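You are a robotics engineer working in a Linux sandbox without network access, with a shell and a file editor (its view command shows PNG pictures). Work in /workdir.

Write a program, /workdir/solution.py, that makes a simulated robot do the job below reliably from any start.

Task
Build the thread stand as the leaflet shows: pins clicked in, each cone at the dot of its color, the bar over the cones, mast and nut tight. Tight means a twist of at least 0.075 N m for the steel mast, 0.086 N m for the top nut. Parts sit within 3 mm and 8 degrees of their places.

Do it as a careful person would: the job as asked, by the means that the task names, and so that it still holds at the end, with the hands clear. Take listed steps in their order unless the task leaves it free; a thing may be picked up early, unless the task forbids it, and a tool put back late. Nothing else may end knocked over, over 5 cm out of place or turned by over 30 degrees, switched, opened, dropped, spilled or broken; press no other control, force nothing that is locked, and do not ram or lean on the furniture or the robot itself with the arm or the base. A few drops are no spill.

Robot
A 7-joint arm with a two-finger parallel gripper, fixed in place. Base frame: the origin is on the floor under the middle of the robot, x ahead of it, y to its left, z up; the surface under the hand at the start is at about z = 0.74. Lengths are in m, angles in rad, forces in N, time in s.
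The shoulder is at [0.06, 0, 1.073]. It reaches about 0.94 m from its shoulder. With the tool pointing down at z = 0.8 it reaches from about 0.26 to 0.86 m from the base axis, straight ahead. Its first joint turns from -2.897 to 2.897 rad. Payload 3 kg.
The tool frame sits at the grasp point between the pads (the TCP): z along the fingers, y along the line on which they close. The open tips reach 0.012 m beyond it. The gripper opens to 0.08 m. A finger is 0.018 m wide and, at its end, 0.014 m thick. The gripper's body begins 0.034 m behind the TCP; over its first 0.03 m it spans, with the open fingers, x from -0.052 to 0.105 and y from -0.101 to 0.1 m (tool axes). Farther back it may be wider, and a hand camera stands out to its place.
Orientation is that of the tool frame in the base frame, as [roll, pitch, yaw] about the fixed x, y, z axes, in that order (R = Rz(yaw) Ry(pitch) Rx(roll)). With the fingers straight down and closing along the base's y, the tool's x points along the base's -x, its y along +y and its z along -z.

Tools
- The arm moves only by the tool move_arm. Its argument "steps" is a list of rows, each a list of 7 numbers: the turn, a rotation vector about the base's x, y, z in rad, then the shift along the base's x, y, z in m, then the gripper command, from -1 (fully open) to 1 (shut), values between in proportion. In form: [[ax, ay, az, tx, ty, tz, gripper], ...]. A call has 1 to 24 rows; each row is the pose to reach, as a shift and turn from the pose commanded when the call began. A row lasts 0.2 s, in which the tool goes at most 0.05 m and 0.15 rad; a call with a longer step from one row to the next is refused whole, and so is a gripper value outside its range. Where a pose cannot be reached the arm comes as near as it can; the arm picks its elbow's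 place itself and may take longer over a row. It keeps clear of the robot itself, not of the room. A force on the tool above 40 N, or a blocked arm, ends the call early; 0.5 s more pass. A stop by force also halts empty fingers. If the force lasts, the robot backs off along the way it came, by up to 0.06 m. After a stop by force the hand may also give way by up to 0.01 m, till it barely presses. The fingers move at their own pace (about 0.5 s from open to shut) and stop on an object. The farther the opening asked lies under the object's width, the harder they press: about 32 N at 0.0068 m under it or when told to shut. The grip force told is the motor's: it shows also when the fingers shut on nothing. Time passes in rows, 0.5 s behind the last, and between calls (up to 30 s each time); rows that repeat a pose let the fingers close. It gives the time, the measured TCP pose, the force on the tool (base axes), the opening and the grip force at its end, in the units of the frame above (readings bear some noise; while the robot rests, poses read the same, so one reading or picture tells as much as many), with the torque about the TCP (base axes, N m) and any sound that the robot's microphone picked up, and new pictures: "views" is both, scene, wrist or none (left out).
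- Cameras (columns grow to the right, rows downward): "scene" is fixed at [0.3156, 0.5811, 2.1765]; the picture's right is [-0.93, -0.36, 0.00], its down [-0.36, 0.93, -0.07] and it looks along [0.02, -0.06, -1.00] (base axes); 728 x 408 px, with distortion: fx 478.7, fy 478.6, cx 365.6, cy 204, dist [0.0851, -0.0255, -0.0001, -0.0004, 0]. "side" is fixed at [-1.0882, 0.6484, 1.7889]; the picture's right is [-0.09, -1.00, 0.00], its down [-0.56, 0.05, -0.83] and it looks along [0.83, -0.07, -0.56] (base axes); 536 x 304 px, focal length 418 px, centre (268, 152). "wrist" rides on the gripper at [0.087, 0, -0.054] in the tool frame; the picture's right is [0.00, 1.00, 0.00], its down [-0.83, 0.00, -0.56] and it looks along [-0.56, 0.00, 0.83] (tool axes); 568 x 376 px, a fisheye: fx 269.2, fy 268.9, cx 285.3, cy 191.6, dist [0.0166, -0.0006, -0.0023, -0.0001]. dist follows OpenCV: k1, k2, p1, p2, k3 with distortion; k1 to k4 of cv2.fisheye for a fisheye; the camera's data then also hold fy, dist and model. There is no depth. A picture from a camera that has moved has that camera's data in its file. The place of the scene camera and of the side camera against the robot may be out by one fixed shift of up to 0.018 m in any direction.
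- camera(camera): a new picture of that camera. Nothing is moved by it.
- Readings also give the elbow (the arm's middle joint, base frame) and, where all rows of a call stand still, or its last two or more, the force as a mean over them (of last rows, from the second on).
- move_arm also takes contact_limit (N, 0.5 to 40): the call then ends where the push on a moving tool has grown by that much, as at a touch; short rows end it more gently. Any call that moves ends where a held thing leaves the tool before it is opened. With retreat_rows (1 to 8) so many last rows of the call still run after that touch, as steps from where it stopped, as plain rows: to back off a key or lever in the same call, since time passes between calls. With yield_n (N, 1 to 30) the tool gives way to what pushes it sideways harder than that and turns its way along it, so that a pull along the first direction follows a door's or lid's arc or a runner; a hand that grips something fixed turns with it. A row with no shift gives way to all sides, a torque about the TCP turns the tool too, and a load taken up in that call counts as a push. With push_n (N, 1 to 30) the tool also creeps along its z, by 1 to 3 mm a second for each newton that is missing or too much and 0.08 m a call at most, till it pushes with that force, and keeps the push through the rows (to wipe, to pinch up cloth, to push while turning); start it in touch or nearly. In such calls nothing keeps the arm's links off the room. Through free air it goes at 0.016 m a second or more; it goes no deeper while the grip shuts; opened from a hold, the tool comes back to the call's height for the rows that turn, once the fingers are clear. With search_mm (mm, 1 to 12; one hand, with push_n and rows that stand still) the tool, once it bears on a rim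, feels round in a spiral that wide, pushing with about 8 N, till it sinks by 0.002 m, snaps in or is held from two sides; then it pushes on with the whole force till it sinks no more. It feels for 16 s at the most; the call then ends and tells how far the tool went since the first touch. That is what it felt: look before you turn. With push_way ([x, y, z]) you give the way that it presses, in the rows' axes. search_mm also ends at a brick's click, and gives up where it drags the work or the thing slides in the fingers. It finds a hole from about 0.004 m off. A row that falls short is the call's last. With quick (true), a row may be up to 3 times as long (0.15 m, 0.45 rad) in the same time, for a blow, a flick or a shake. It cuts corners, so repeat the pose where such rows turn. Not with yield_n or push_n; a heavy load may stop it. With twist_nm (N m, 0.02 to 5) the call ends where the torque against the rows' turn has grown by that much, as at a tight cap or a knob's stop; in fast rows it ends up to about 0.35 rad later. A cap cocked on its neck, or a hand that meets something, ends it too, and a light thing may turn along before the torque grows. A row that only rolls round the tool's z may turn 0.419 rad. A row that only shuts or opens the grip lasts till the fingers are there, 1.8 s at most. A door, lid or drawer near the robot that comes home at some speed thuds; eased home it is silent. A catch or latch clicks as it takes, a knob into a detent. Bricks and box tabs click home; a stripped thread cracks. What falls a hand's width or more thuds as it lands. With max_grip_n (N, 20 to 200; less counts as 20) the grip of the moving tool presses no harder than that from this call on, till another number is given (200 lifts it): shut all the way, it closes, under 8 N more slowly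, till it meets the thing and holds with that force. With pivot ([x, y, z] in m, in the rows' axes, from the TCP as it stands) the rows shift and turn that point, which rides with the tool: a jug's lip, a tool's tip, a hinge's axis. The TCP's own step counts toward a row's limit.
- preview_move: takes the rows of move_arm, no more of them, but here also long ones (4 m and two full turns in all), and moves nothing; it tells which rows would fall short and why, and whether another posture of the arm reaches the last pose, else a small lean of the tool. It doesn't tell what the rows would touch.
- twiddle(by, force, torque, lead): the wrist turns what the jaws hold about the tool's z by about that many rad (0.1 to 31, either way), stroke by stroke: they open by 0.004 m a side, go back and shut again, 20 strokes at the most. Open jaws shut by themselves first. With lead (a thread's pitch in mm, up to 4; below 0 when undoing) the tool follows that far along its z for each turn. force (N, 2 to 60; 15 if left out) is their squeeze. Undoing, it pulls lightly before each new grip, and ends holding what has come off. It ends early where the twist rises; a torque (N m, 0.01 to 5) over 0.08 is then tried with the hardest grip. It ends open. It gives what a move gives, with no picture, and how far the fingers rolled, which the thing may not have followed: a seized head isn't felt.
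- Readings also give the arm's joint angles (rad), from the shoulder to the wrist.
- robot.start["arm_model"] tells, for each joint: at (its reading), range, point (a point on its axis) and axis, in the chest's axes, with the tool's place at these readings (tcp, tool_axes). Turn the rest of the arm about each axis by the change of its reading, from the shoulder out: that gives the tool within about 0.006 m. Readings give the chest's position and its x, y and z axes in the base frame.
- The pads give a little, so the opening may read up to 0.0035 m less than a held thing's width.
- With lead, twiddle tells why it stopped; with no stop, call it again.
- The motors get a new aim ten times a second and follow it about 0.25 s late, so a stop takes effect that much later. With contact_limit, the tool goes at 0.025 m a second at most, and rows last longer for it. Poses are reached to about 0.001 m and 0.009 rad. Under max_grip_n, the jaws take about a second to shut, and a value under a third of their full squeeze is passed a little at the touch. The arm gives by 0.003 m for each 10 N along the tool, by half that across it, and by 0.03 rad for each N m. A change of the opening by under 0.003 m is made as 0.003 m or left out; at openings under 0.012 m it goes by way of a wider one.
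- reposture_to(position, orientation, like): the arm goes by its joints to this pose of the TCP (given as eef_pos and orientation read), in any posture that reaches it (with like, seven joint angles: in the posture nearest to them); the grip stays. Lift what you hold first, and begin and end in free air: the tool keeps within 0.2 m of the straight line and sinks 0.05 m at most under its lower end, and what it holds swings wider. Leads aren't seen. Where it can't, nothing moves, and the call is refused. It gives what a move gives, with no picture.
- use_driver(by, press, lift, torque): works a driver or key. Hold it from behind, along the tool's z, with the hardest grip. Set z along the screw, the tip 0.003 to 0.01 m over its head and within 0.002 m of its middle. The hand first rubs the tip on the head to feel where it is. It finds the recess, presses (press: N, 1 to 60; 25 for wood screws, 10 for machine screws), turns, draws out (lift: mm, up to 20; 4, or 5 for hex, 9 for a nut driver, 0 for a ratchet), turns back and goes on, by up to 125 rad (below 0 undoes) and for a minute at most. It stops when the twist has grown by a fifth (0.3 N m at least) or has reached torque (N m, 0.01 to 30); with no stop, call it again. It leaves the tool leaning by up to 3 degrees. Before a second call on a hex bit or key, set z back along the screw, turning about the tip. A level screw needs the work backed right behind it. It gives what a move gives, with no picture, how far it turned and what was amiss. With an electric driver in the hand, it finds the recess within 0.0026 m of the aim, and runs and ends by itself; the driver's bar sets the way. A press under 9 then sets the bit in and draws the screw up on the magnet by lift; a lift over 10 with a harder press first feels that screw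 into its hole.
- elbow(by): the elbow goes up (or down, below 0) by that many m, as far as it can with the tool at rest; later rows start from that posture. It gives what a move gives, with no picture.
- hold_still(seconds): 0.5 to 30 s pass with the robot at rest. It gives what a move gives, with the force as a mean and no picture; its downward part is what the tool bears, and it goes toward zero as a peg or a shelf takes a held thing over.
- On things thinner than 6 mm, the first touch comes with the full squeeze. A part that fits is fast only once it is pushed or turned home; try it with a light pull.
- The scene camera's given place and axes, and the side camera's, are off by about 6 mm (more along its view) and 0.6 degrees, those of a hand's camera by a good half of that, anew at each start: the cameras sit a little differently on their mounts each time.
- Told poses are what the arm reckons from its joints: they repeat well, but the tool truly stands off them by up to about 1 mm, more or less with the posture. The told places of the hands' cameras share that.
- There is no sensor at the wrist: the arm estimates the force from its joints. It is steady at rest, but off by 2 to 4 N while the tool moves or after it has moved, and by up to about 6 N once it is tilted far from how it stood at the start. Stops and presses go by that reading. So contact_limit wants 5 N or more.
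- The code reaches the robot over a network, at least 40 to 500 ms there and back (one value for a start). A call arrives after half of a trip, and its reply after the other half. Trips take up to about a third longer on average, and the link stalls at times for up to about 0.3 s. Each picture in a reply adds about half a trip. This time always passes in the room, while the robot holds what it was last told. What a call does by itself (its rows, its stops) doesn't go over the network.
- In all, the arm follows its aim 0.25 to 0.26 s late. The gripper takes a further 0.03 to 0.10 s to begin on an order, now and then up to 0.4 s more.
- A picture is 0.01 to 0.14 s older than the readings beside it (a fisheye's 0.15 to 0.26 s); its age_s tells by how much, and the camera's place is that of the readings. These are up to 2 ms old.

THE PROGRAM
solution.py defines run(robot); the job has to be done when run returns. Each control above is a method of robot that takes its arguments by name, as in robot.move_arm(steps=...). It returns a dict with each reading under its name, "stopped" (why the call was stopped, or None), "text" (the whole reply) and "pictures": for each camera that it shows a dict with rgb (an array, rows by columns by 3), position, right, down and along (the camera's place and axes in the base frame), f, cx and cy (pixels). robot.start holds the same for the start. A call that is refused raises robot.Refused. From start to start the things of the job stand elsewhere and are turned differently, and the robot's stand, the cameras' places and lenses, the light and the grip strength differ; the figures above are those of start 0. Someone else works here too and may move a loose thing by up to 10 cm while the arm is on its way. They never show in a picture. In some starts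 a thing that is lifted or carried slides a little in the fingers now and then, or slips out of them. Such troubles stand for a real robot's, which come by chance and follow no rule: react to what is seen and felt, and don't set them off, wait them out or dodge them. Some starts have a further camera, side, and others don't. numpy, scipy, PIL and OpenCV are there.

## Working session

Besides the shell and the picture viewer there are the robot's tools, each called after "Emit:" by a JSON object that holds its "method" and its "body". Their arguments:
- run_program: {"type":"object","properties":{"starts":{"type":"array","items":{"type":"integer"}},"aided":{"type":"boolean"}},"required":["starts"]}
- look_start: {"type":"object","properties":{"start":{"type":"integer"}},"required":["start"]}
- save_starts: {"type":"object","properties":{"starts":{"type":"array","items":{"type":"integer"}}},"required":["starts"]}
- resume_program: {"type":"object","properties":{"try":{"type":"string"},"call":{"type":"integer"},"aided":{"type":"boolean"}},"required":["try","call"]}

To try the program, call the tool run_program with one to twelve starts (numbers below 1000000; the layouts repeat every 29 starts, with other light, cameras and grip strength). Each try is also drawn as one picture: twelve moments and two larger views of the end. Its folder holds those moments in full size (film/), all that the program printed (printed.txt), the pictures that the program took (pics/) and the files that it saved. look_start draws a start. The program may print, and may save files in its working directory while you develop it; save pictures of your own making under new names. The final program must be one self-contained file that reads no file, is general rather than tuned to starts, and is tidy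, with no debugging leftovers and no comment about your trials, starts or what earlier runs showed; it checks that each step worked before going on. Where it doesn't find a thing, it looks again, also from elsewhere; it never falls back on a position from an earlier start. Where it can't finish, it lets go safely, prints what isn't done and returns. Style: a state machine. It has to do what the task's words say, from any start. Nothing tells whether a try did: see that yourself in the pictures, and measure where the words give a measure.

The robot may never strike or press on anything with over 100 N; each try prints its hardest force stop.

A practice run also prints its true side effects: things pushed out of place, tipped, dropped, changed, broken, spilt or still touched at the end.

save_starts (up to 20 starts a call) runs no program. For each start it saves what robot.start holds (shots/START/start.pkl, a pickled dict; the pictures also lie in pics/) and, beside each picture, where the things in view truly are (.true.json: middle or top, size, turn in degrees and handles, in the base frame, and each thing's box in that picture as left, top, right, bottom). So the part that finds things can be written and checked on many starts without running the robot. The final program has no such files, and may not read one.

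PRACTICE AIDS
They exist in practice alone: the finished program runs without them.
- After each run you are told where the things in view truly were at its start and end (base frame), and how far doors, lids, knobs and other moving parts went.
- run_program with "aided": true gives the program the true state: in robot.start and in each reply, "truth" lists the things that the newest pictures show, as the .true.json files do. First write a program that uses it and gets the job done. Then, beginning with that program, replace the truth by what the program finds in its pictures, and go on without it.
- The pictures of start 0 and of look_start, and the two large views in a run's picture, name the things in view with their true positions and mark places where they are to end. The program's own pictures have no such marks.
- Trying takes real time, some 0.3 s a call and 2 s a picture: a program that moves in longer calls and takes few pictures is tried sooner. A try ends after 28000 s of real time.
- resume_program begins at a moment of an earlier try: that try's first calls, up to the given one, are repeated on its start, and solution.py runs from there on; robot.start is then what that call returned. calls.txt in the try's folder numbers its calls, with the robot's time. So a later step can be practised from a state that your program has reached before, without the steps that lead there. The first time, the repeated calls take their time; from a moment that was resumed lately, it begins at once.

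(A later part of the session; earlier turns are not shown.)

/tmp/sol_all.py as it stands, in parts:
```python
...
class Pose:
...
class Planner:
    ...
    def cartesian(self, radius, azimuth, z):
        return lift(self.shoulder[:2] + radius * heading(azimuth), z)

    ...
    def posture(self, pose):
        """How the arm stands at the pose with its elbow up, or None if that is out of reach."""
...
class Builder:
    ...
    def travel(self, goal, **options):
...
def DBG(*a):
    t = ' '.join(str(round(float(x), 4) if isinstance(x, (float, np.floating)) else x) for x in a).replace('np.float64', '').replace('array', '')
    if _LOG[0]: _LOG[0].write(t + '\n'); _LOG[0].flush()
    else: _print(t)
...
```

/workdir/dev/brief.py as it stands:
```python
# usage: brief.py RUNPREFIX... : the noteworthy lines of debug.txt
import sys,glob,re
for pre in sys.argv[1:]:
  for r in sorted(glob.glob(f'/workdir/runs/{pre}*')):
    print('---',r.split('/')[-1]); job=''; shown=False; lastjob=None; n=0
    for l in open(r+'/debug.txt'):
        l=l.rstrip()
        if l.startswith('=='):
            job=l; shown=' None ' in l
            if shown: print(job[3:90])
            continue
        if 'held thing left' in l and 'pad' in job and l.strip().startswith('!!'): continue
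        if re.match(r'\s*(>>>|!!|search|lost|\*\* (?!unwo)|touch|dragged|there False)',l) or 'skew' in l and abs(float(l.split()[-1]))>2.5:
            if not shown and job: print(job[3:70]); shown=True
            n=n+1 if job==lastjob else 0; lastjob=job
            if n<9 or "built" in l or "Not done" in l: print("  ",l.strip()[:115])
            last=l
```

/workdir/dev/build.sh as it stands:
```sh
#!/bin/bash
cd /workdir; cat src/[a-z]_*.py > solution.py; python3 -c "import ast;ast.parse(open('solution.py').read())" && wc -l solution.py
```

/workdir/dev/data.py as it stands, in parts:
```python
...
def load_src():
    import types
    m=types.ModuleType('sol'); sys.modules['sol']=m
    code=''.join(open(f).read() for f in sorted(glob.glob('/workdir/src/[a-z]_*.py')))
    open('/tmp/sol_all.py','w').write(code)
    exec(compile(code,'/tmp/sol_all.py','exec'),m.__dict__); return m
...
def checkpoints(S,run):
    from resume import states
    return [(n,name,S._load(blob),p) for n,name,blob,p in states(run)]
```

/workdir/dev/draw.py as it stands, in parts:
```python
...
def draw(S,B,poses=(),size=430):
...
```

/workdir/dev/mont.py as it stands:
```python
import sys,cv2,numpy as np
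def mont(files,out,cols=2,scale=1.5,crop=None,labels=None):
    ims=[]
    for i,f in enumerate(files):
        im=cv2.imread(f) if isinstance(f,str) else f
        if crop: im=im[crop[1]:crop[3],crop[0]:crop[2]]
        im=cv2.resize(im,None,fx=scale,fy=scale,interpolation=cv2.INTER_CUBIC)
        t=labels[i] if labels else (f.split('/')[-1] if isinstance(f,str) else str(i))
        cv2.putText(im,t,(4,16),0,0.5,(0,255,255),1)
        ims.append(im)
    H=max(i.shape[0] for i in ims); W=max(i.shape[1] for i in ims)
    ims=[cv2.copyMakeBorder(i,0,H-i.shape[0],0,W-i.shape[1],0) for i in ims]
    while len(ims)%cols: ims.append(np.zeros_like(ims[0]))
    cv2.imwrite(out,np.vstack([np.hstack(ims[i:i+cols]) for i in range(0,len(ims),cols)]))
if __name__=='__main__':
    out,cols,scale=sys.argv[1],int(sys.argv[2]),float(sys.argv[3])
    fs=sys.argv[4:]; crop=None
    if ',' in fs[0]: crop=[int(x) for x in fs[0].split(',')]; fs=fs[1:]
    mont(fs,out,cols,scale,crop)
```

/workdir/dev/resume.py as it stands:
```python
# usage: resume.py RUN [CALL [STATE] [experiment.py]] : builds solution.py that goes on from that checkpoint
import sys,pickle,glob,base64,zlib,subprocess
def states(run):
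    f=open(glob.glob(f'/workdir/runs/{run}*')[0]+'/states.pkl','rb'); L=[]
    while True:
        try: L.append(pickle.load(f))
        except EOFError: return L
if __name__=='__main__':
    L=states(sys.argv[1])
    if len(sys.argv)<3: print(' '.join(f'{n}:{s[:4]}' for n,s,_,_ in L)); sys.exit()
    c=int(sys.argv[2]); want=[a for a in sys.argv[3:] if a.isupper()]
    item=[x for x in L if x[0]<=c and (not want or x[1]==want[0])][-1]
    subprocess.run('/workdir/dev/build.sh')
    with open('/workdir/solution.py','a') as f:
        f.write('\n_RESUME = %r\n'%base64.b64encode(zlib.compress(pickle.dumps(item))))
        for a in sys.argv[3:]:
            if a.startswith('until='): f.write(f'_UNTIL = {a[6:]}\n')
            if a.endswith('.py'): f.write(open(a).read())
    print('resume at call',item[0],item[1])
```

Emit:
{"method": "resume_program", "body": {"try": "027_start2", "call": 388, "aided": true}}

```text
start 2: the program ran to its end; ended at 1125 s after 53 calls; force stops 0; side effects: ts holder is still touched; ts pin is still touched; picture: runs/029_start2/film.png
truly, at the start (base frame, m): thread stand base middle [0.547, 0.353, 0.754], turned -47.0 degrees; felt pad middle [0.243, 0.536, 0.744], turned -106.0 degrees; cone holder middle [0.558, 0.554, 0.756], turned -161.0 degrees; yellow thread cone middle [0.812, 0.039, 0.796], turned -148.0 degrees; felt pad middle [0.142, 0.591, 0.744], turned -143.0 degrees; cone holder middle [0.659, 0.39, 0.756], turned 114.0 degrees; green thread cone middle [0.72, 0.112, 0.796], turned -44.0 degrees; felt pad middle [0.284, 0.416, 0.744], turned 58.0 degrees; cone holder middle [0.35, 0.276, 0.756], turned 118.0 degrees; red thread cone middle [0.661, 0.061, 0.796], turned -32.0 degrees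; felt pad middle [0.213, 0.706, 0.744], turned -158.0 degrees; cone holder middle [0.874, 0.271, 0.756], turned 75.0 degrees; blue thread cone middle [0.758, 0.196, 0.796], turned -95.0 degrees; thread guide bar middle [0.469, 0.272, 0.745], turned -50.0 degrees; spool pin middle [0.513, 0.632, 0.788], turned -37.0 degrees; spool pin middle [0.48, 0.658, 0.788], turned -37.0 degrees
truly, at the end (base frame, m): thread stand base middle [0.547, 0.353, 0.754], turned -47.0 degrees; felt pad middle [0.632, 0.261, 0.758], turned 109.0 degrees; cone holder middle [0.51, 0.393, 0.778], turned 12.0 degrees; yellow thread cone middle [0.812, 0.039, 0.796], turned -148.0 degrees; felt pad middle [0.462, 0.445, 0.758], turned -163.0 degrees; cone holder middle [0.631, 0.26, 0.783], turned 115.0 degrees; green thread cone middle [0.72, 0.112, 0.796], turned -44.0 degrees; felt pad middle [0.509, 0.393, 0.758], turned 129.0 degrees; cone holder middle [0.462, 0.444, 0.778], turned 119.0 degrees; red thread cone middle [0.661, 0.061, 0.796], turned -32.0 degrees; felt pad middle [0.584, 0.313, 0.758], turned -167.0 degrees; cone holder middle [0.874, 0.271, 0.756], turned 75.0 degrees; blue thread cone middle [0.758, 0.196, 0.796], turned -95.0 degrees; thread guide bar middle [0.469, 0.272, 0.745], turned -50.0 degrees; spool pin middle [0.51, 0.393, 0.787], turned 96.0 degrees; spool pin middle [0.584, 0.313, 0.787], turned -86.0 degrees
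```

```bash
cd /workdir && cut -c1-420 runs/029_start2/debug.txt
```

```text
station [631.66 261.45]
   ** c389/p0 spool pin [0.509, 0.393, 0.787] 0 [0.744, 0.829]
   ** c389/p0 spool pin [0.584, 0.313, 0.787] 1 [0.744, 0.829]
A foot [595.35 279.41 859.  ] [1.8, 0.8, -0.1]
peck [0. 0.] [-0.25 -0.21  0.1 ] [1.9, 0.4, -0.6]
peck [2. 0.] [ 2.01 -0.4  -7.5 ] [2.0, 0.0, 1.5]
peck [1.   1.73] [ 0.99  1.21 -7.5 ] [0.2, -0.5, 1.3]
   ** c408/p1 spool pin [0.584, 0.313, 0.787] 0 [0.744, 0.829]
peck [-1.    1.73] [-1.21  1.74 -7.7 ] [1.7, 0.6, 1.0]
peck [-2.  0.] [-2.56  0.09 -7.9 ] [0.5, 0.7, 1.4]
peck [-1.   -1.73] [-1.63 -1.23 -8.  ] [2.7, 0.9, 1.1]
peck [ 1.   -1.73] [ 1.6  -1.31 -7.4 ] [1.4, 0.4, 1.2]
A foot [597.55 277.84 855.9 ] [0.9, 0.5, -0.5]
B ['cone holder', [0.631, 0.262, 0.837], 116.0, 0, [0.82, 0.853]]
B foot [631.35 261.91 820.6 ] [1.5, 0.3, 0.4]
time_s: 1123.9 | eef_pos: [0.6311, 0.2596, 0.7914] | orientation: [3.124, -0.429, 2.672] | ft_force: [2.2, 1.1, -0.5] | mean force: [0.96, -0.31, 4.96] | moment: [-0.11, 0.01, 0.04] | gripper_width: 0.0273 | grasp_force: 32.3 | joint angles: [0.246, 0.787, 0.12, 1.628, 0.274, 1.035, 0.639] | elbow: [0.3312, 0.0781, 1.2379] | joints allow a turn abo stopped in row 4: it sank and bears again, or is held from two sides;
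   ** c441/p4 spool pin [0.51, 0.393, 0.787] 0 [0.744, 0.829]
C ['cone holder', [0.631, 0.26, 0.783], 115.0, 1, [0.767, 0.799]]
C foot [631.36 260.05 767.6 ] [2.1, 0.9, -1.3]
```

```bash
cd /workdir
cat src/e_plan.py
```

```text
# ---------------------------------------------------------------- keeping clear

def slab(thing, length, width, z):
    along, across = np.meshgrid(*[np.linspace(-side / 2, side / 2, int(side / 0.009) + 2) for side in (length, width)])
    return lift(thing.at(along, across).reshape(-1, 2), z)


def balls(thing):
    """The thing as balls (x, y, z, radius), for the planner to keep clear of."""
    def column(low, high, radius, step):
        heights = np.arange(low, high + 1e-6, step)
        return np.c_[np.tile(thing.xy, (len(heights), 1)), heights, np.broadcast_to(radius, len(heights))]

    def rim(radius, z):
        return np.c_[lift(thing.xy + (radius - 0.002) * circle(16), z - 0.002), np.full(16, 0.002)]

    kind = thing.kind
    if kind == "leaflet":
        length, height = LEAFLET_SIZE
        along, up = np.meshgrid(np.linspace(-length / 2, length / 2, 22), np.linspace(0, height, 16))
        back, z = up * np.sin(LEAFLET_LEAN), TABLE + up * np.cos(LEAFLET_LEAN)
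        face = lift(thing.at(along, back + 0.004), z).reshape(-1, 3)
        prop = lift(thing.at(along, 2 * back.max() - back), z)[::2, ::3].reshape(-1, 3)
        return np.c_[np.r_[face, prop], np.full(len(face) + len(prop), 0.013)]
    if kind in SIZE:
        points = slab(thing, *SIZE[kind], thing.top - 0.001)
        return np.c_[points, np.full(len(points), 0.001)]
    if kind in ("pin", "mast"):
        return column(thing.top - 0.004 * int(HEIGHT[kind] / 0.004), thing.top - 0.004, RADIUS[kind], 0.004)
    if kind == "cone":
        body = column(thing.foot + 0.015, thing.foot + 0.085, np.linspace(0.026, 0.0205, 8), 0.01)
        return np.r_[body, rim(0.0185, thing.top - 0.010), rim(0.011, thing.top)]
    middle_ball = column(thing.top - 0.002, thing.top - 0.002, 0.002, 1.0)
    if kind == "holder":
        return np.r_[middle_ball, rim(0.011, thing.top), rim(0.0145, thing.foot + 0.014)]
    return np.r_[middle_ball, rim(RADIUS[kind], thing.top), rim(RADIUS[kind] / 2, thing.top)]


def cloud(things):
    return np.concatenate([np.zeros((0, 4))] + [balls(thing) for thing in things])


def room(thing, obstacles):
    """The least gap between a round part or the bar and the obstacles, seen from above."""
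    own = np.abs(thing.own(obstacles[:, :2]))
    if thing.kind == "bar":
        gaps = np.linalg.norm(np.maximum(own - np.array(SIZE["bar"]) / 2, 0), axis=1)
    else:
        gaps = np.linalg.norm(own, axis=1) - RADIUS[thing.kind]
    return (gaps - obstacles[:, 3]).min()


def cylinder_gap(points, start, end, radius):
    axis = unit(end - start)
    offset = points - (start + end) / 2
    along = offset @ axis
    out = np.stack([np.sqrt(np.maximum((offset ** 2).sum(1) - along ** 2, 0)) - radius,
                    np.abs(along) - np.linalg.norm(end - start) / 2])
    return np.linalg.norm(np.maximum(out, 0), axis=0) + np.minimum(out.max(0), 0)


def box_gap(points, boxes):
    out = np.abs(points[:, None] - boxes.mean(2)) - np.ptp(boxes, axis=2) / 2
    return (np.linalg.norm(np.maximum(out, 0), axis=-1) + np.minimum(out.max(-1), 0)).min(1)


def hand_boxes(opening):
    """Palm, the box behind it, the camera with its stalk, and the fingers: ranges in tool axes."""
    boxes = [[(-0.023, 0.023), (-0.104, 0.104), (-0.070, -0.034)],
             [(-0.031, 0.031), (-0.104, 0.104), (-0.125, -0.070)],
             [(-0.052, -0.023), (-0.021, 0.021), (-0.085, -0.034)],
             [(0.066, 0.106), (-0.021, 0.021), (-0.080, -0.034)],
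             [(0.023, 0.080), (-0.012, 0.012), (-0.100, -0.055)]]
    for side in (-1, 1):
        for thickness, span in ((0.014, (-0.006, 0.012)), (0.020, (-0.013, -0.006)), (0.027, (-0.034, -0.013))):
            boxes.append([(-0.010, 0.010), sorted(side * (opening / 2 + np.array([0, thickness]))), span])
    return np.array(boxes)


def fingertip(tilt):
    """The lowest point of the fingers, in the tool's frame."""
    return np.array([0.009 * np.sign(tilt), 0.0, 0.012])


@dataclass(frozen=True)
class Pose:
    position: np.ndarray
    yaw: float
    tilt: float = 0.0

    @property
    def axes(self):
        return pointing(self.yaw, self.tilt)

    def at_height(self, z):
        return replace(self, position=lift(self.position[:2], z))


@dataclass
class Load:
    """A part in the hand: its underside's middle and its axes, both in the tool's frame."""
    kind: str
    foot: np.ndarray
    axes: np.ndarray

    def gap(self, points):
        own = (points - self.foot) @ self.axes
        if self.kind == "bar":
            half = np.array(SIZE["bar"]) / 2
            return box_gap(own, np.array([[(-half[0], half[0]), (-half[1], half[1]), (0, HEIGHT["bar"])]]))
        return cylinder_gap(own, np.zeros(3), UP * HEIGHT[self.kind], RADIUS[self.kind])


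@dataclass
class Posture:
    wrist: np.ndarray
    forearm: np.ndarray     # its axis
    outward: np.ndarray     # from the wrist to the hand's axis
    stretch: float          # from the shoulder to the wrist
    roll: float             # of the last joint


def in_sight(camera, point, obstacles, margin=0.008):
    """Whether nothing stands between the camera and the point."""
    higher = obstacles[obstacles[:, 2] > point[2] + 0.005]
    return bool(np.all(cylinder_gap(higher[:, :3], point, camera, margin) > higher[:, 3]))


def would_see(pose, point, obstacles, load=None):
    """Whether the hand camera would have the point in plain view from the pose."""
    own = (point - pose.position) @ pose.axes
    x, y, z = CAMERA_AXES @ (own - CAMERA_AT)
    camera = pose.position + pose.axes @ CAMERA_AT
    return (abs(x) < 0.75 * z and -0.62 * z < y < 0.15 * z
            and np.linalg.norm((point - camera)[:2]) < camera[2] - point[2]
            and not (load and load.gap(np.linspace(CAMERA_AT, own, 40)).min() < 0.006)
            and in_sight(camera, point, obstacles))


class Planner:
    """Knows the arm's shape, and finds poses and ways that keep it clear of the things."""

    UPPER_ARM, FOREARM, FOREARM_BEND = 0.3266, 0.3928, 0.212
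    WRIST_OFFSET, HAND_LENGTH, FULL_STRETCH = 0.088, 0.207, 0.709
    CARRY_ABOVE = TABLE + HEIGHT["cone"] + 0.015
    TILTS = np.radians([-45, -40, -35, -30, -25, -20, -16, -12, -8, -4, 0, 4, 8, 12, 16, 20, 26])
    YAWS = np.radians(np.arange(0, 360, 10))

    def __init__(self, start):
        model = start["arm_model"]
        self.shoulder = np.array(start["chest position"]) + np.array(model["point"][1]) @ np.array(start["chest axes"])
        self.roll_range = model["range"][6]

    def polar(self, xy):
        x, y = xy[:2] - self.shoulder[:2]
        return np.hypot(x, y), np.arctan2(y, x)

    def cartesian(self, radius, azimuth, z):
        return lift(self.shoulder[:2] + radius * heading(azimuth), z)

    def roll(self, angle):
        """The angle as the last joint would read it."""
        centre = np.mean(self.roll_range)
        return centre + wrap(angle - centre)

    def posture(self, pose):
        """How the arm stands at the pose with its elbow up, or None if that is out of reach."""
        x, y, z = pose.axes.T
        forearm = unit(lift(heading(self.polar(pose.position)[1]), -0.3))
        for _ in range(5):
            outward = unit(forearm - z * (forearm @ z))
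            wrist = pose.position - self.HAND_LENGTH * z - self.WRIST_OFFSET * outward
            stretch = np.linalg.norm(wrist - self.shoulder)
            line = (wrist - self.shoulder) / stretch
            cosine = (stretch ** 2 + self.FOREARM ** 2 - self.UPPER_ARM ** 2) / (2 * stretch * self.FOREARM)
            bend = np.arccos(np.clip(cosine, -1, 1)) + self.FOREARM_BEND
            forearm = line * np.cos(bend) - unit(UP - line * line[2]) * np.sin(bend)
        if not 0.24 < stretch < self.FULL_STRETCH or forearm @ z > np.cos(0.35):
            return None
        return Posture(wrist, forearm, outward, stretch, self.roll(np.arctan2(outward @ y, -outward @ x)))

    def suits(self, pose, spare_roll=0.0):
        """Whether the pose is in reach, with the last joint well inside its range."""
        posture = self.posture(pose)
        return bool(posture) and self.roll_range[0] + 0.3 < posture.roll < self.roll_range[1] - 0.4 - spare_roll

    def clearance(self, pose, obstacles, opening, load=None):
        """The least gap between the robot (with its load) and the obstacles; -1 if out of reach."""
        posture = self.posture(pose)
        if posture is None:
            return -1.0
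        wrist, forearm, outward = posture.wrist, posture.forearm, posture.outward
        axes, boxes = pose.axes, hand_boxes(opening)
        tool, left = axes[:, 2], unit(np.cross(forearm, axes[:, 2]))
        lowest = pose.position[2] + boxes[:5].mean(2) @ axes[2] - np.ptp(boxes[:5], axis=2) / 2 @ np.abs(axes[2])
        gaps = [0.05, lowest.min() - TABLE]
        column = np.c_[np.tile(self.shoulder[:2], (8, 1)), np.linspace(TABLE, 1.2, 8), np.full(8, 0.14)]
        near = np.r_[obstacles[np.linalg.norm(obstacles[:, :3] - pose.position, axis=1) < 0.27], column]
        own = (near[:, :3] - pose.position) @ axes
        gaps.append((box_gap(own, boxes) - near[:, 3]).min())
        if load:
            gaps.append((load.gap(own) - near[:, 3]).min())
        tall = obstacles[obstacles[:, 2] > min(wrist[2], pose.position[2] + 0.12) - 0.11]
        if len(tall):
            lobe = axes @ np.array([-0.04, -0.04, 0.0])
            links = [(pose.position - 0.10 * tool, pose.position - 0.29 * tool, 0.045),
                     (pose.position - 0.10 * tool + lobe, pose.position - 0.14 * tool + lobe, 0.032),
                     (wrist, wrist + self.WRIST_OFFSET * outward, 0.054),
                     (wrist - 0.065 * left, wrist + 0.14 * left, 0.062),
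                     (wrist + 0.085 * left, wrist - 0.2 * forearm + 0.04 * left, 0.055),
                     (wrist - 0.08 * forearm, wrist - 0.40 * forearm, 0.070)]
            gaps += [(cylinder_gap(tall[:, :3], *link) - tall[:, 3]).min() for link in links]
        return min(gaps)

    def sweep(self, start, goal):
        """Closely spaced poses from start to goal, on an arc round the robot."""
        def numbers(pose):
            (radius, azimuth), posture = self.polar(pose.position), self.posture(pose)
            roll = posture.roll if posture else self.roll(azimuth - pose.yaw)
            return np.array([radius, azimuth, pose.position[2], roll + wrap(azimuth - pose.yaw - roll), pose.tilt])

        a, b = numbers(start), numbers(goal)
        change = np.abs(b - a)
        length = np.linalg.norm(change[:3] * [1, max(a[0], b[0]), 1])
        turn = np.hypot(abs((b - a)[1] - (b - a)[3]), change[4])
        count = max(1, int(np.ceil(max(length / 0.015, turn / 0.06))))
        return [Pose(self.cartesian(*row[:3]), row[1] - row[3], row[4]) for row in np.linspace(a, b, count + 1)[1:]]

    def within_reach(self, pose):
        """The pose, drawn in toward the robot (or out from it) as far as is needed to reach it."""
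        radius, azimuth = self.polar(pose.position)
        for shift in np.arange(0, 0.3, 0.01) * np.sign(0.5 - radius):
            moved = replace(pose, position=self.cartesian(radius + shift, azimuth, pose.position[2]))
            if self.posture(moved):
                return moved
        return None

    def ceiling(self, pose, z):
        """The pose, raised straight toward z as far as the arm reaches."""
        heights = [*np.arange(pose.position[2], z, 0.01), z]
        return pose.at_height(max([pose.position[2]] + [h for h in heights if self.posture(pose.at_height(h))]))

    def route(self, start, goal, obstacles, opening, load=None):
        """Legs from start to goal: straight up, across at the lowest safe height, straight down."""
        def climb(pose, z, inside):
            radius, azimuth = self.polar(pose.position)
            return [self.ceiling(pose, z),
                    self.within_reach(replace(pose, position=self.cartesian(min(radius, inside), azimuth, z)))]

        hang = HANDLING[load.kind].hold_at if load else 0.015
        lowest = max(start.position[2], goal.position[2], self.CARRY_ABOVE + hang)
        options = sorted(itertools.product(np.arange(0, 0.3, 0.03), (1.0, 0.62, 0.52, 0.42)),
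                         key=lambda option: option[0] + 0.15 * (1 - option[1]))
        for rise, inside in options:
            corners = [*climb(start, lowest + rise, inside), *climb(goal, lowest + rise, inside)[::-1]]
            if any(corner is None for corner in corners):
                continue
            ends = [self.clearance(corner, obstacles, opening, load) for corner in (corners[0], corners[3])]
            legs = [self.sweep(a, b) for a, b in zip([start] + corners, corners + [goal])]
            needed = (min(0.018, ends[0] - 0.002), 0.018, min(0.018, ends[1] - 0.002))
            if all(self.clearance(pose, obstacles, opening, load) > max(least, 0.003)
                   for leg, least in zip(legs[1:4], needed) for pose in leg[::-2]):
                return legs
        raise Setback("no free way for the arm")

    def viewpoint(self, point, grip, z, slant, aside, obstacles, opening, load=None):
        """A free pose at height z or above, turned like the grip, whose camera faces the point; or None."""
        camera = grip.axes @ CAMERA_AT
        back = (z + camera[2] - point[2]) * np.tan(slant + grip.tilt)
        xy = point[:2] - back * heading(grip.yaw) - camera[:2] + aside * grip.axes[:2, 1]
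        for height in np.arange(z, z + 0.2, 0.02):
            pose = self.within_reach(replace(grip, position=lift(xy, height)))
            if pose and self.clearance(pose, obstacles, opening, load) > 0.012:
                return pose
        return None

    def merit(self, pose, obstacles, opening, headroom, spare_roll=0.0):
        """From 0 to 1: how freely the hand stands at the pose and can rise from it."""
        if not self.suits(pose, spare_roll) or not self.posture(pose.at_height(pose.position[2] + headroom)):
            return 0.0
        gap, posture = self.clearance(pose, obstacles, opening), self.posture(pose)
        comfort = 1 - 0.03 * abs(posture.roll + 0.4) - 0.3 * ramp(posture.stretch, 0.68, 0.71)
        return comfort * np.tanh(gap / 0.012) if gap > 0.002 else 0.0

    def grips(self, point, yaws, obstacles, opening, headroom, spare_roll=0.0, insets=(0.0,)):
        """For each tilt, the best way to stand at the point, or short of it by an inset: (merit, pose)."""
        best = []
        for tilt in self.TILTS:
            z = max(point[2], TABLE + 0.0013 + 0.012 * np.cos(tilt) + 0.009 * abs(np.sin(tilt)))
            poses = [Pose(lift(point[:2] - inset * np.sign(tilt) * heading(yaw), z), yaw, tilt)
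                     for inset in insets for yaw in yaws]
            best.append(best_of((self.merit(pose, obstacles, opening, headroom, spare_roll), pose) for pose in poses))
        return best

    def touches(self, points, obstacles):
        """The best few poses that have the fingertips on one of the points."""
        options = []
        for point, tilt in itertools.product(points, self.TILTS):
            poses = [Pose(point - pointing(yaw, tilt) @ fingertip(tilt), yaw, tilt) for yaw in self.YAWS]
            options.append(best_of((self.merit(pose, obstacles, DRAG_OPENING, 0.03) / (1 + 0.3 * abs(tilt)), pose)
                                   for pose in poses))
        return ranked(options)[:16]

    def stroke(self, starts, shift, obstacles, opening):
        """The two ends of a free, level stroke by the shift from one of the poses, or None."""
        for start in starts:
            way = [replace(start, position=start.position + lift(share * shift, 0.0)) for share in np.linspace(0, 1, 7)]
            if all(self.merit(pose, obstacles, opening, 0.03) > 0.2 for pose in way):
                return start, way[-1]
        return None
```

```bash
cd /workdir && cat dev/draw.py; sed -n '/^class Thing/,/^def /p' src/c_find.py | head -60; python3 dev/brief.py 027_start0 027_start11 | cut -c1-130 | grep -v "unwind\|no room"; grep -h "^survey" runs/027_start0/debug.txt | cut -c1-100; sed -n '/== pad None/,/slipped/p' runs/027_start11/debug.txt | cut -c1-120
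```

```text
import cv2,numpy as np
def draw(S,B,poses=(),size=430):
    im=np.full((size,size,3),255,np.uint8); k=size/1.25
    f=lambda xy:(int((xy[0]+0.2)*k),int(size-(xy[1]+0.15)*k))
    for r in (0.4,0.79,0.87): cv2.circle(im,f(B.planner.shoulder),int(r*k),(220,220,220),1)
    for t in B.scene.things():
        col={'cone':(0,160,0),'pad':(0,0,255),'holder':(120,120,120),'nut':(255,0,255),'rack':(0,120,200),'leaflet':(200,200,0),'base':(180,220,230)}.get(t.kind,(0,0,0))
        if t.kind=='cone' and t.colour is not None and not np.any(t.colour): col=(255,0,0)
        for b in S.balls(t): cv2.circle(im,f(b),max(1,int(b[3]*k*(0.2 if t.kind=='leaflet' else 1))),col,1)
    for p in poses:
        for bx in S.hand_boxes(0.05):
            c=np.array(np.meshgrid(*bx)).reshape(3,-1).T@p.axes.T+p.position
            cv2.polylines(im,[cv2.convexHull(np.array([f(x) for x in c]))],True,(255,120,0),1)
    return im
class Thing:
    kind: str
    xy: np.ndarray
    yaw: float = 0.0
    foot: float = TABLE                     # height of its underside
    colour: np.ndarray = None

    def at(self, along, across=0.0):
        """A point given in the thing's own axes."""
        return self.xy + np.stack(np.broadcast_arrays(along, across), -1) @ turn2(self.yaw).T

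    def own(self, xy):
        """A point of the table, in the thing's own axes."""
        return (xy - self.xy) @ turn2(self.yaw)

    def covers(self, xy, margin):
        """Whether the point lies on this base, rack, bar or leaflet, or within the margin round it."""
        along, across = self.own(xy)
        if self.kind == "leaflet":
            return abs(along) < LEAFLET_SIZE[0] / 2 + margin and -margin < across < 0.4
        return abs(along) < SIZE[self.kind][0] / 2 + margin and abs(across) < SIZE[self.kind][1] / 2 + margin

    @property
    def top(self):
        return self.foot + HEIGHT[self.kind]


SIGHT_HEIGHT = {"pad": 0.006, "holder": 0.032, "cone": 0.113, "nut": 0.009}


def likeness(kind, ring):
--- 027_start0
pin -0.055 from [0.22 0.59] r 0.61 tilt -30 merit 0.72 rel -135 -> 
   search [ 0.7  -1.06 -5.99] stopped in row 4: it sank and bears again, or is held from two sides; the commanded pose
pad 0.125 from [-0.07  0.64] r 0.65 tilt 0 merit 0.87 rel 18 -> -36
   there False c212/p73
   >>> c212/p73 pick: the pad is no longer where it was
pad 0.125 from [-0.17  0.66] r 0.70 tilt 0 merit 0.87 rel 21 -> -36
   >>> c416/p232 Not done: 1 x pad, 4 x holder, 4 x cone, 1 x bar, 1 x nut
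--- 027_start11
pin 0.055 from [0.36 0.66] r 0.72 tilt -30 merit 0.74 rel 74 -> -21
   search [-1.93 -0.99 -5.79] stopped in row 4: it sank and bears again, or is held from two sides; the commanded pose
pad None from [0.47 0.78] r 0.87 tilt -35 merit 0.38 rel 163 -> 131 [0.3 0.6]
   >>> c249/p79 pick: the pad slipped out of the fingers
   >>> c394/p198 Not done: 1 x pad, 4 x holder, 4 x cone, 1 x bar, 1 x nut
survey c23/p21 base(0.346,0.417,-45) rack(0.173,0.668,120) leaf(0.387,0.632,322) bar(0.199,0.300,128
survey c234/p92 base(0.346,0.417,-45) rack(0.172,0.672,120) leaf(0.388,0.632,320) bar(0.196,0.300,12
survey c281/p118 base(0.346,0.417,-45) rack(0.171,0.672,122) leaf(0.387,0.632,320) bar(0.195,0.300,1
survey c305/p139 base(0.346,0.417,-45) rack(0.170,0.673,120) leaf(0.386,0.633,320) bar(0.194,0.301,1
survey c325/p156 base(0.346,0.417,-45) rack(0.171,0.673,122) leaf(0.387,0.633,320) bar(0.195,0.301,1
survey c347/p175 base(0.346,0.417,-45) rack(0.171,0.672,122) leaf(0.387,0.632,320) bar(0.195,0.300,1
survey c371/p196 base(0.346,0.417,-45) rack(0.171,0.672,120) leaf(0.387,0.632,320) bar(0.195,0.300,1
survey c391/p213 base(0.346,0.417,-45) rack(0.172,0.672,122) leaf(0.388,0.632,320) bar(0.196,0.300,1
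survey c413/p232 base(0.346,0.417,-45) rack(0.171,0.672,120) leaf(0.387,0.632,320) bar(0.195,0.300,1
== pad None from [0.47 0.78] r 0.87 tilt -35 merit 0.38 rel 163 -> 131 [0.3 0.6]
  seen [ 0.12 -0.33]
  redness 0.7479 12
  there True c241/p78
  at [ 0.12 -0.14  0.71] swivel -14
  grip 0.0483 0.0 c247/p79
>>> c249/p79 pick: the pad slipped out of the fingers
```

```bash
cd /workdir && cat > /tmp/t3.py <<'EOF'
import sys,re; sys.path.insert(0,'/workdir/dev')
from data import *
from draw import draw
S=load_src(); ims=[]
for run in ('027_start0','027_start11','027_start13'):
    b=[c for c in checkpoints(S,run) if c[1]=='CHOOSE'][-1][2]
    im=draw(S,b,size=760); k=760/1.25
    cv2.polylines(im,[np.array([((x+0.2)*k,760-(y+0.15)*k) for x,y in b.scene.outline.reshape(-1,2)]).astype(np.int32)],True,(0,0,0),1)
    ims.append(im[60:660,40:680])
cv2.imwrite('/workdir/v/a.png',cv2.resize(np.hstack(ims),None,fx=0.8,fy=0.8,interpolation=cv2.INTER_AREA))
EOF
python3 /tmp/t3.py; grep "^==" runs/027_start13/debug.txt | sed -n '9,30p' | cut -c1-100
```

```text
== pad 0.125 from [0.18 0.63] r 0.64 tilt 8 merit 0.78 rel 21 -> -32 
== pad None from [0.51 0.75] r 0.87 tilt -35 merit 0.38 rel 161 -> 131 [0.37 0.52]
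== pad 0.055 from [0.37 0.52] r 0.60 tilt 12 merit 0.57 rel 61 -> 53 
== holder -0.125 from [0.34 0.36] r 0.45 tilt -8 merit 0.92 rel 38 -> 47 
== cone None from [0.75 0.26] r 0.74 tilt -12 merit -0.36 rel 80 -> 84 [0.78 0.2 ]
== holder 0.125 from [0.78 0.35] r 0.80 tilt 16 merit 0.28 rel 44 -> -32 
== cone None from [0.58 0.14] r 0.54 tilt 0 merit -0.84 rel 24 -> 22 [0.56 0.17]
== holder -0.055 from [0.62 0.1 ] r 0.57 tilt -4 merit 0.34 rel -10 -> 53 
```

View /workdir/v/a.png

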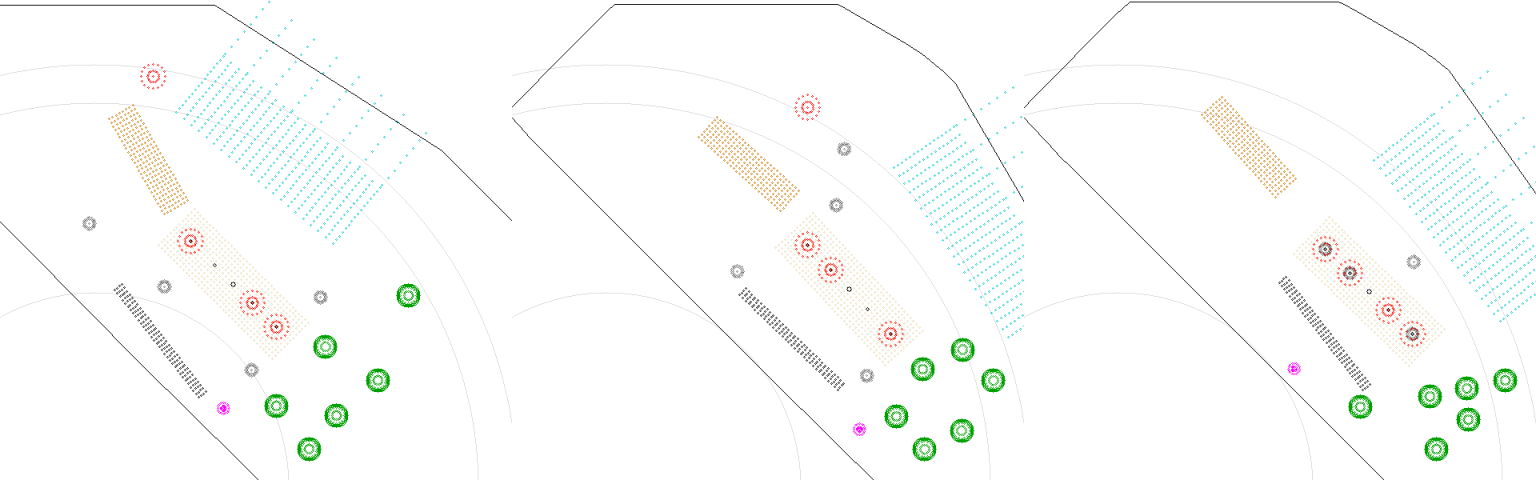

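```bash
cd /workdir && cat > /tmp/x2.py <<'EOF'
def EXPERIMENT(b):
    P = b.planner; az = np.radians(62); P.FULL_STRETCH = 0.75
    for tilt in (0, -20, -30, -40, -45):
        pose = Pose(P.cartesian(0.70, az, 0.95), az + np.pi, np.radians(tilt)); b.travel(pose)
        lo, hi = 0.76, 0.92
        for _ in range(7):
            r = (lo + hi) / 2; goal = P.cartesian(r, az, 0.757)
            rows = [[0, 0, 0, *((goal - b.arm.aim) * s), -1] for s in np.linspace(0.1, 1, 10)]
            t = b.arm.robot.r.preview_move(steps=np.array(rows).tolist())['text']
            if _ < 2 and tilt == 0: DBG(r, t[:300])
            if 'short' in t and 'No row' not in t and 'no row' not in t: hi = r
            else: lo = r
        DBG(tilt, lo, P.posture(Pose(P.cartesian(lo, az, 0.757), az + np.pi, np.radians(tilt))).stretch)
EOF
python3 dev/resume.py 027_start11 | tr ' ' '\n' | grep -A3 -B3 "^23[0-9]" | tr '\n' ' '; python3 dev/resume.py 027_start11 239 CHOOSE /tmp/x2.py
```

```text
214:PICK 223:CARR 227:FIT 235:VERI 236:CHOO 236:INSP 240:PICK 249:RECO 253:SURV 1990 solution.py
resume at call 236 CHOOSE
```

Emit:
{"method": "resume_program", "body": {"try": "027_start11", "call": 236}}

```text
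start 11: the program crashed; ended at 678 s after 43 calls; force stops 0; side effects: none; picture: runs/030_start11/film.png
truly, at the start (base frame, m): thread stand base middle [0.558, 0.408, 0.754], turned -47.0 degrees; felt pad middle [0.195, 0.49, 0.744], turned -52.0 degrees; cone holder middle [0.548, 0.696, 0.756], turned -13.0 degrees; yellow thread cone middle [0.79, 0.116, 0.796], turned 69.0 degrees; felt pad middle [0.206, 0.658, 0.744], turned -27.0 degrees; cone holder middle [0.329, 0.444, 0.756], turned 136.0 degrees; green thread cone middle [0.71, 0.243, 0.796], turned -46.0 degrees; felt pad middle [0.465, 0.776, 0.744], turned 102.0 degrees; cone holder middle [0.595, 0.229, 0.756], turned -121.0 degrees; red thread cone middle [0.655, 0.145, 0.796], turned -84.0 degrees; felt pad middle [0.324, 0.559, 0.744], turned -50.0 degrees; cone holder middle [0.532, 0.58, 0.756], turned -103.0 degrees; blue thread cone middle [0.792, 0.283, 0.796], turned -94.0 degrees; thread guide bar middle [0.442, 0.305, 0.745], turned -44.0 degrees; spool pin middle [0.418, 0.604, 0.788], turned -42.0 degrees; spool pin middle [0.387, 0.632, 0.788], turned -42.0 degrees
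truly, at the end (base frame, m): thread stand base middle [0.559, 0.407, 0.754], turned -47.0 degrees; felt pad middle [0.521, 0.447, 0.758], turned 9.0 degrees; cone holder middle [0.548, 0.696, 0.756], turned -13.0 degrees; yellow thread cone middle [0.79, 0.116, 0.796], turned 69.0 degrees; felt pad middle [0.644, 0.315, 0.758], turned -94.0 degrees; cone holder middle [0.329, 0.444, 0.756], turned 136.0 degrees; green thread cone middle [0.71, 0.243, 0.796], turned -46.0 degrees; felt pad middle [0.465, 0.776, 0.744], turned 102.0 degrees; cone holder middle [0.595, 0.229, 0.756], turned -121.0 degrees; red thread cone middle [0.655, 0.145, 0.796], turned -84.0 degrees; felt pad middle [0.473, 0.498, 0.758], turned -6.0 degrees; cone holder middle [0.532, 0.58, 0.756], turned -103.0 degrees; blue thread cone middle [0.792, 0.283, 0.796], turned -94.0 degrees; thread guide bar middle [0.442, 0.305, 0.745], turned -44.0 degrees; spool pin middle [0.644, 0.315, 0.787], turned -131.0 degrees; spool pin middle [0.473, 0.499, 0.787], turned -86.0 degrees
Traceback (most recent call last):
  File "solution.py", line 1973, in run
    try: _run(robot)
         ~~~~^^^^^^^
  File "solution.py", line 1982, in _run
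    if 'EXPERIMENT' in globals(): return EXPERIMENT(b)
                                         ~~~~~~~~~~^^^
  File "solution.py", line 2005, in EXPERIMENT
    DBG(tilt, lo, P.posture(Pose(P.cartesian(lo, az, 0.757), az + np.pi, np.radians(tilt))).stretch)
                  ^^^^^^^^^^^^^^^^^^^^^^^^^^^^^^^^^^^^^^^^^^^^^^^^^^^^^^^^^^^^^^^^^^^^^^^^^^^^^^^^^
AttributeError: 'NoneType' object has no attribute 'stretch'
```

```bash
cd /workdir && cut -c1-420 runs/030_start11/debug.txt; cat runs/030_start11/printed.txt | tail -5
```

```text
0.84 would fall short: row 8, 9, 10 (row 8: the arm is stretched; short by 0.012 m and 0.0 rad; no clear posture reaches the last pose from here)
0.8 every row is in reach
0 0.8013 0.7215
-20 0.8588 0.7213
-30 0.8775 0.7208
-40 0.8888 0.7208
                                         ~~~~~~~~~~^^^
  File "solution.py", line 2005, in EXPERIMENT
    DBG(tilt, lo, P.posture(Pose(P.cartesian(lo, az, 0.757), az + np.pi, np.radians(tilt))).stretch)
                  ^^^^^^^^^^^^^^^^^^^^^^^^^^^^^^^^^^^^^^^^^^^^^^^^^^^^^^^^^^^^^^^^^^^^^^^^^^^^^^^^^
AttributeError: 'NoneType' object has no attribute 'stretch'
```

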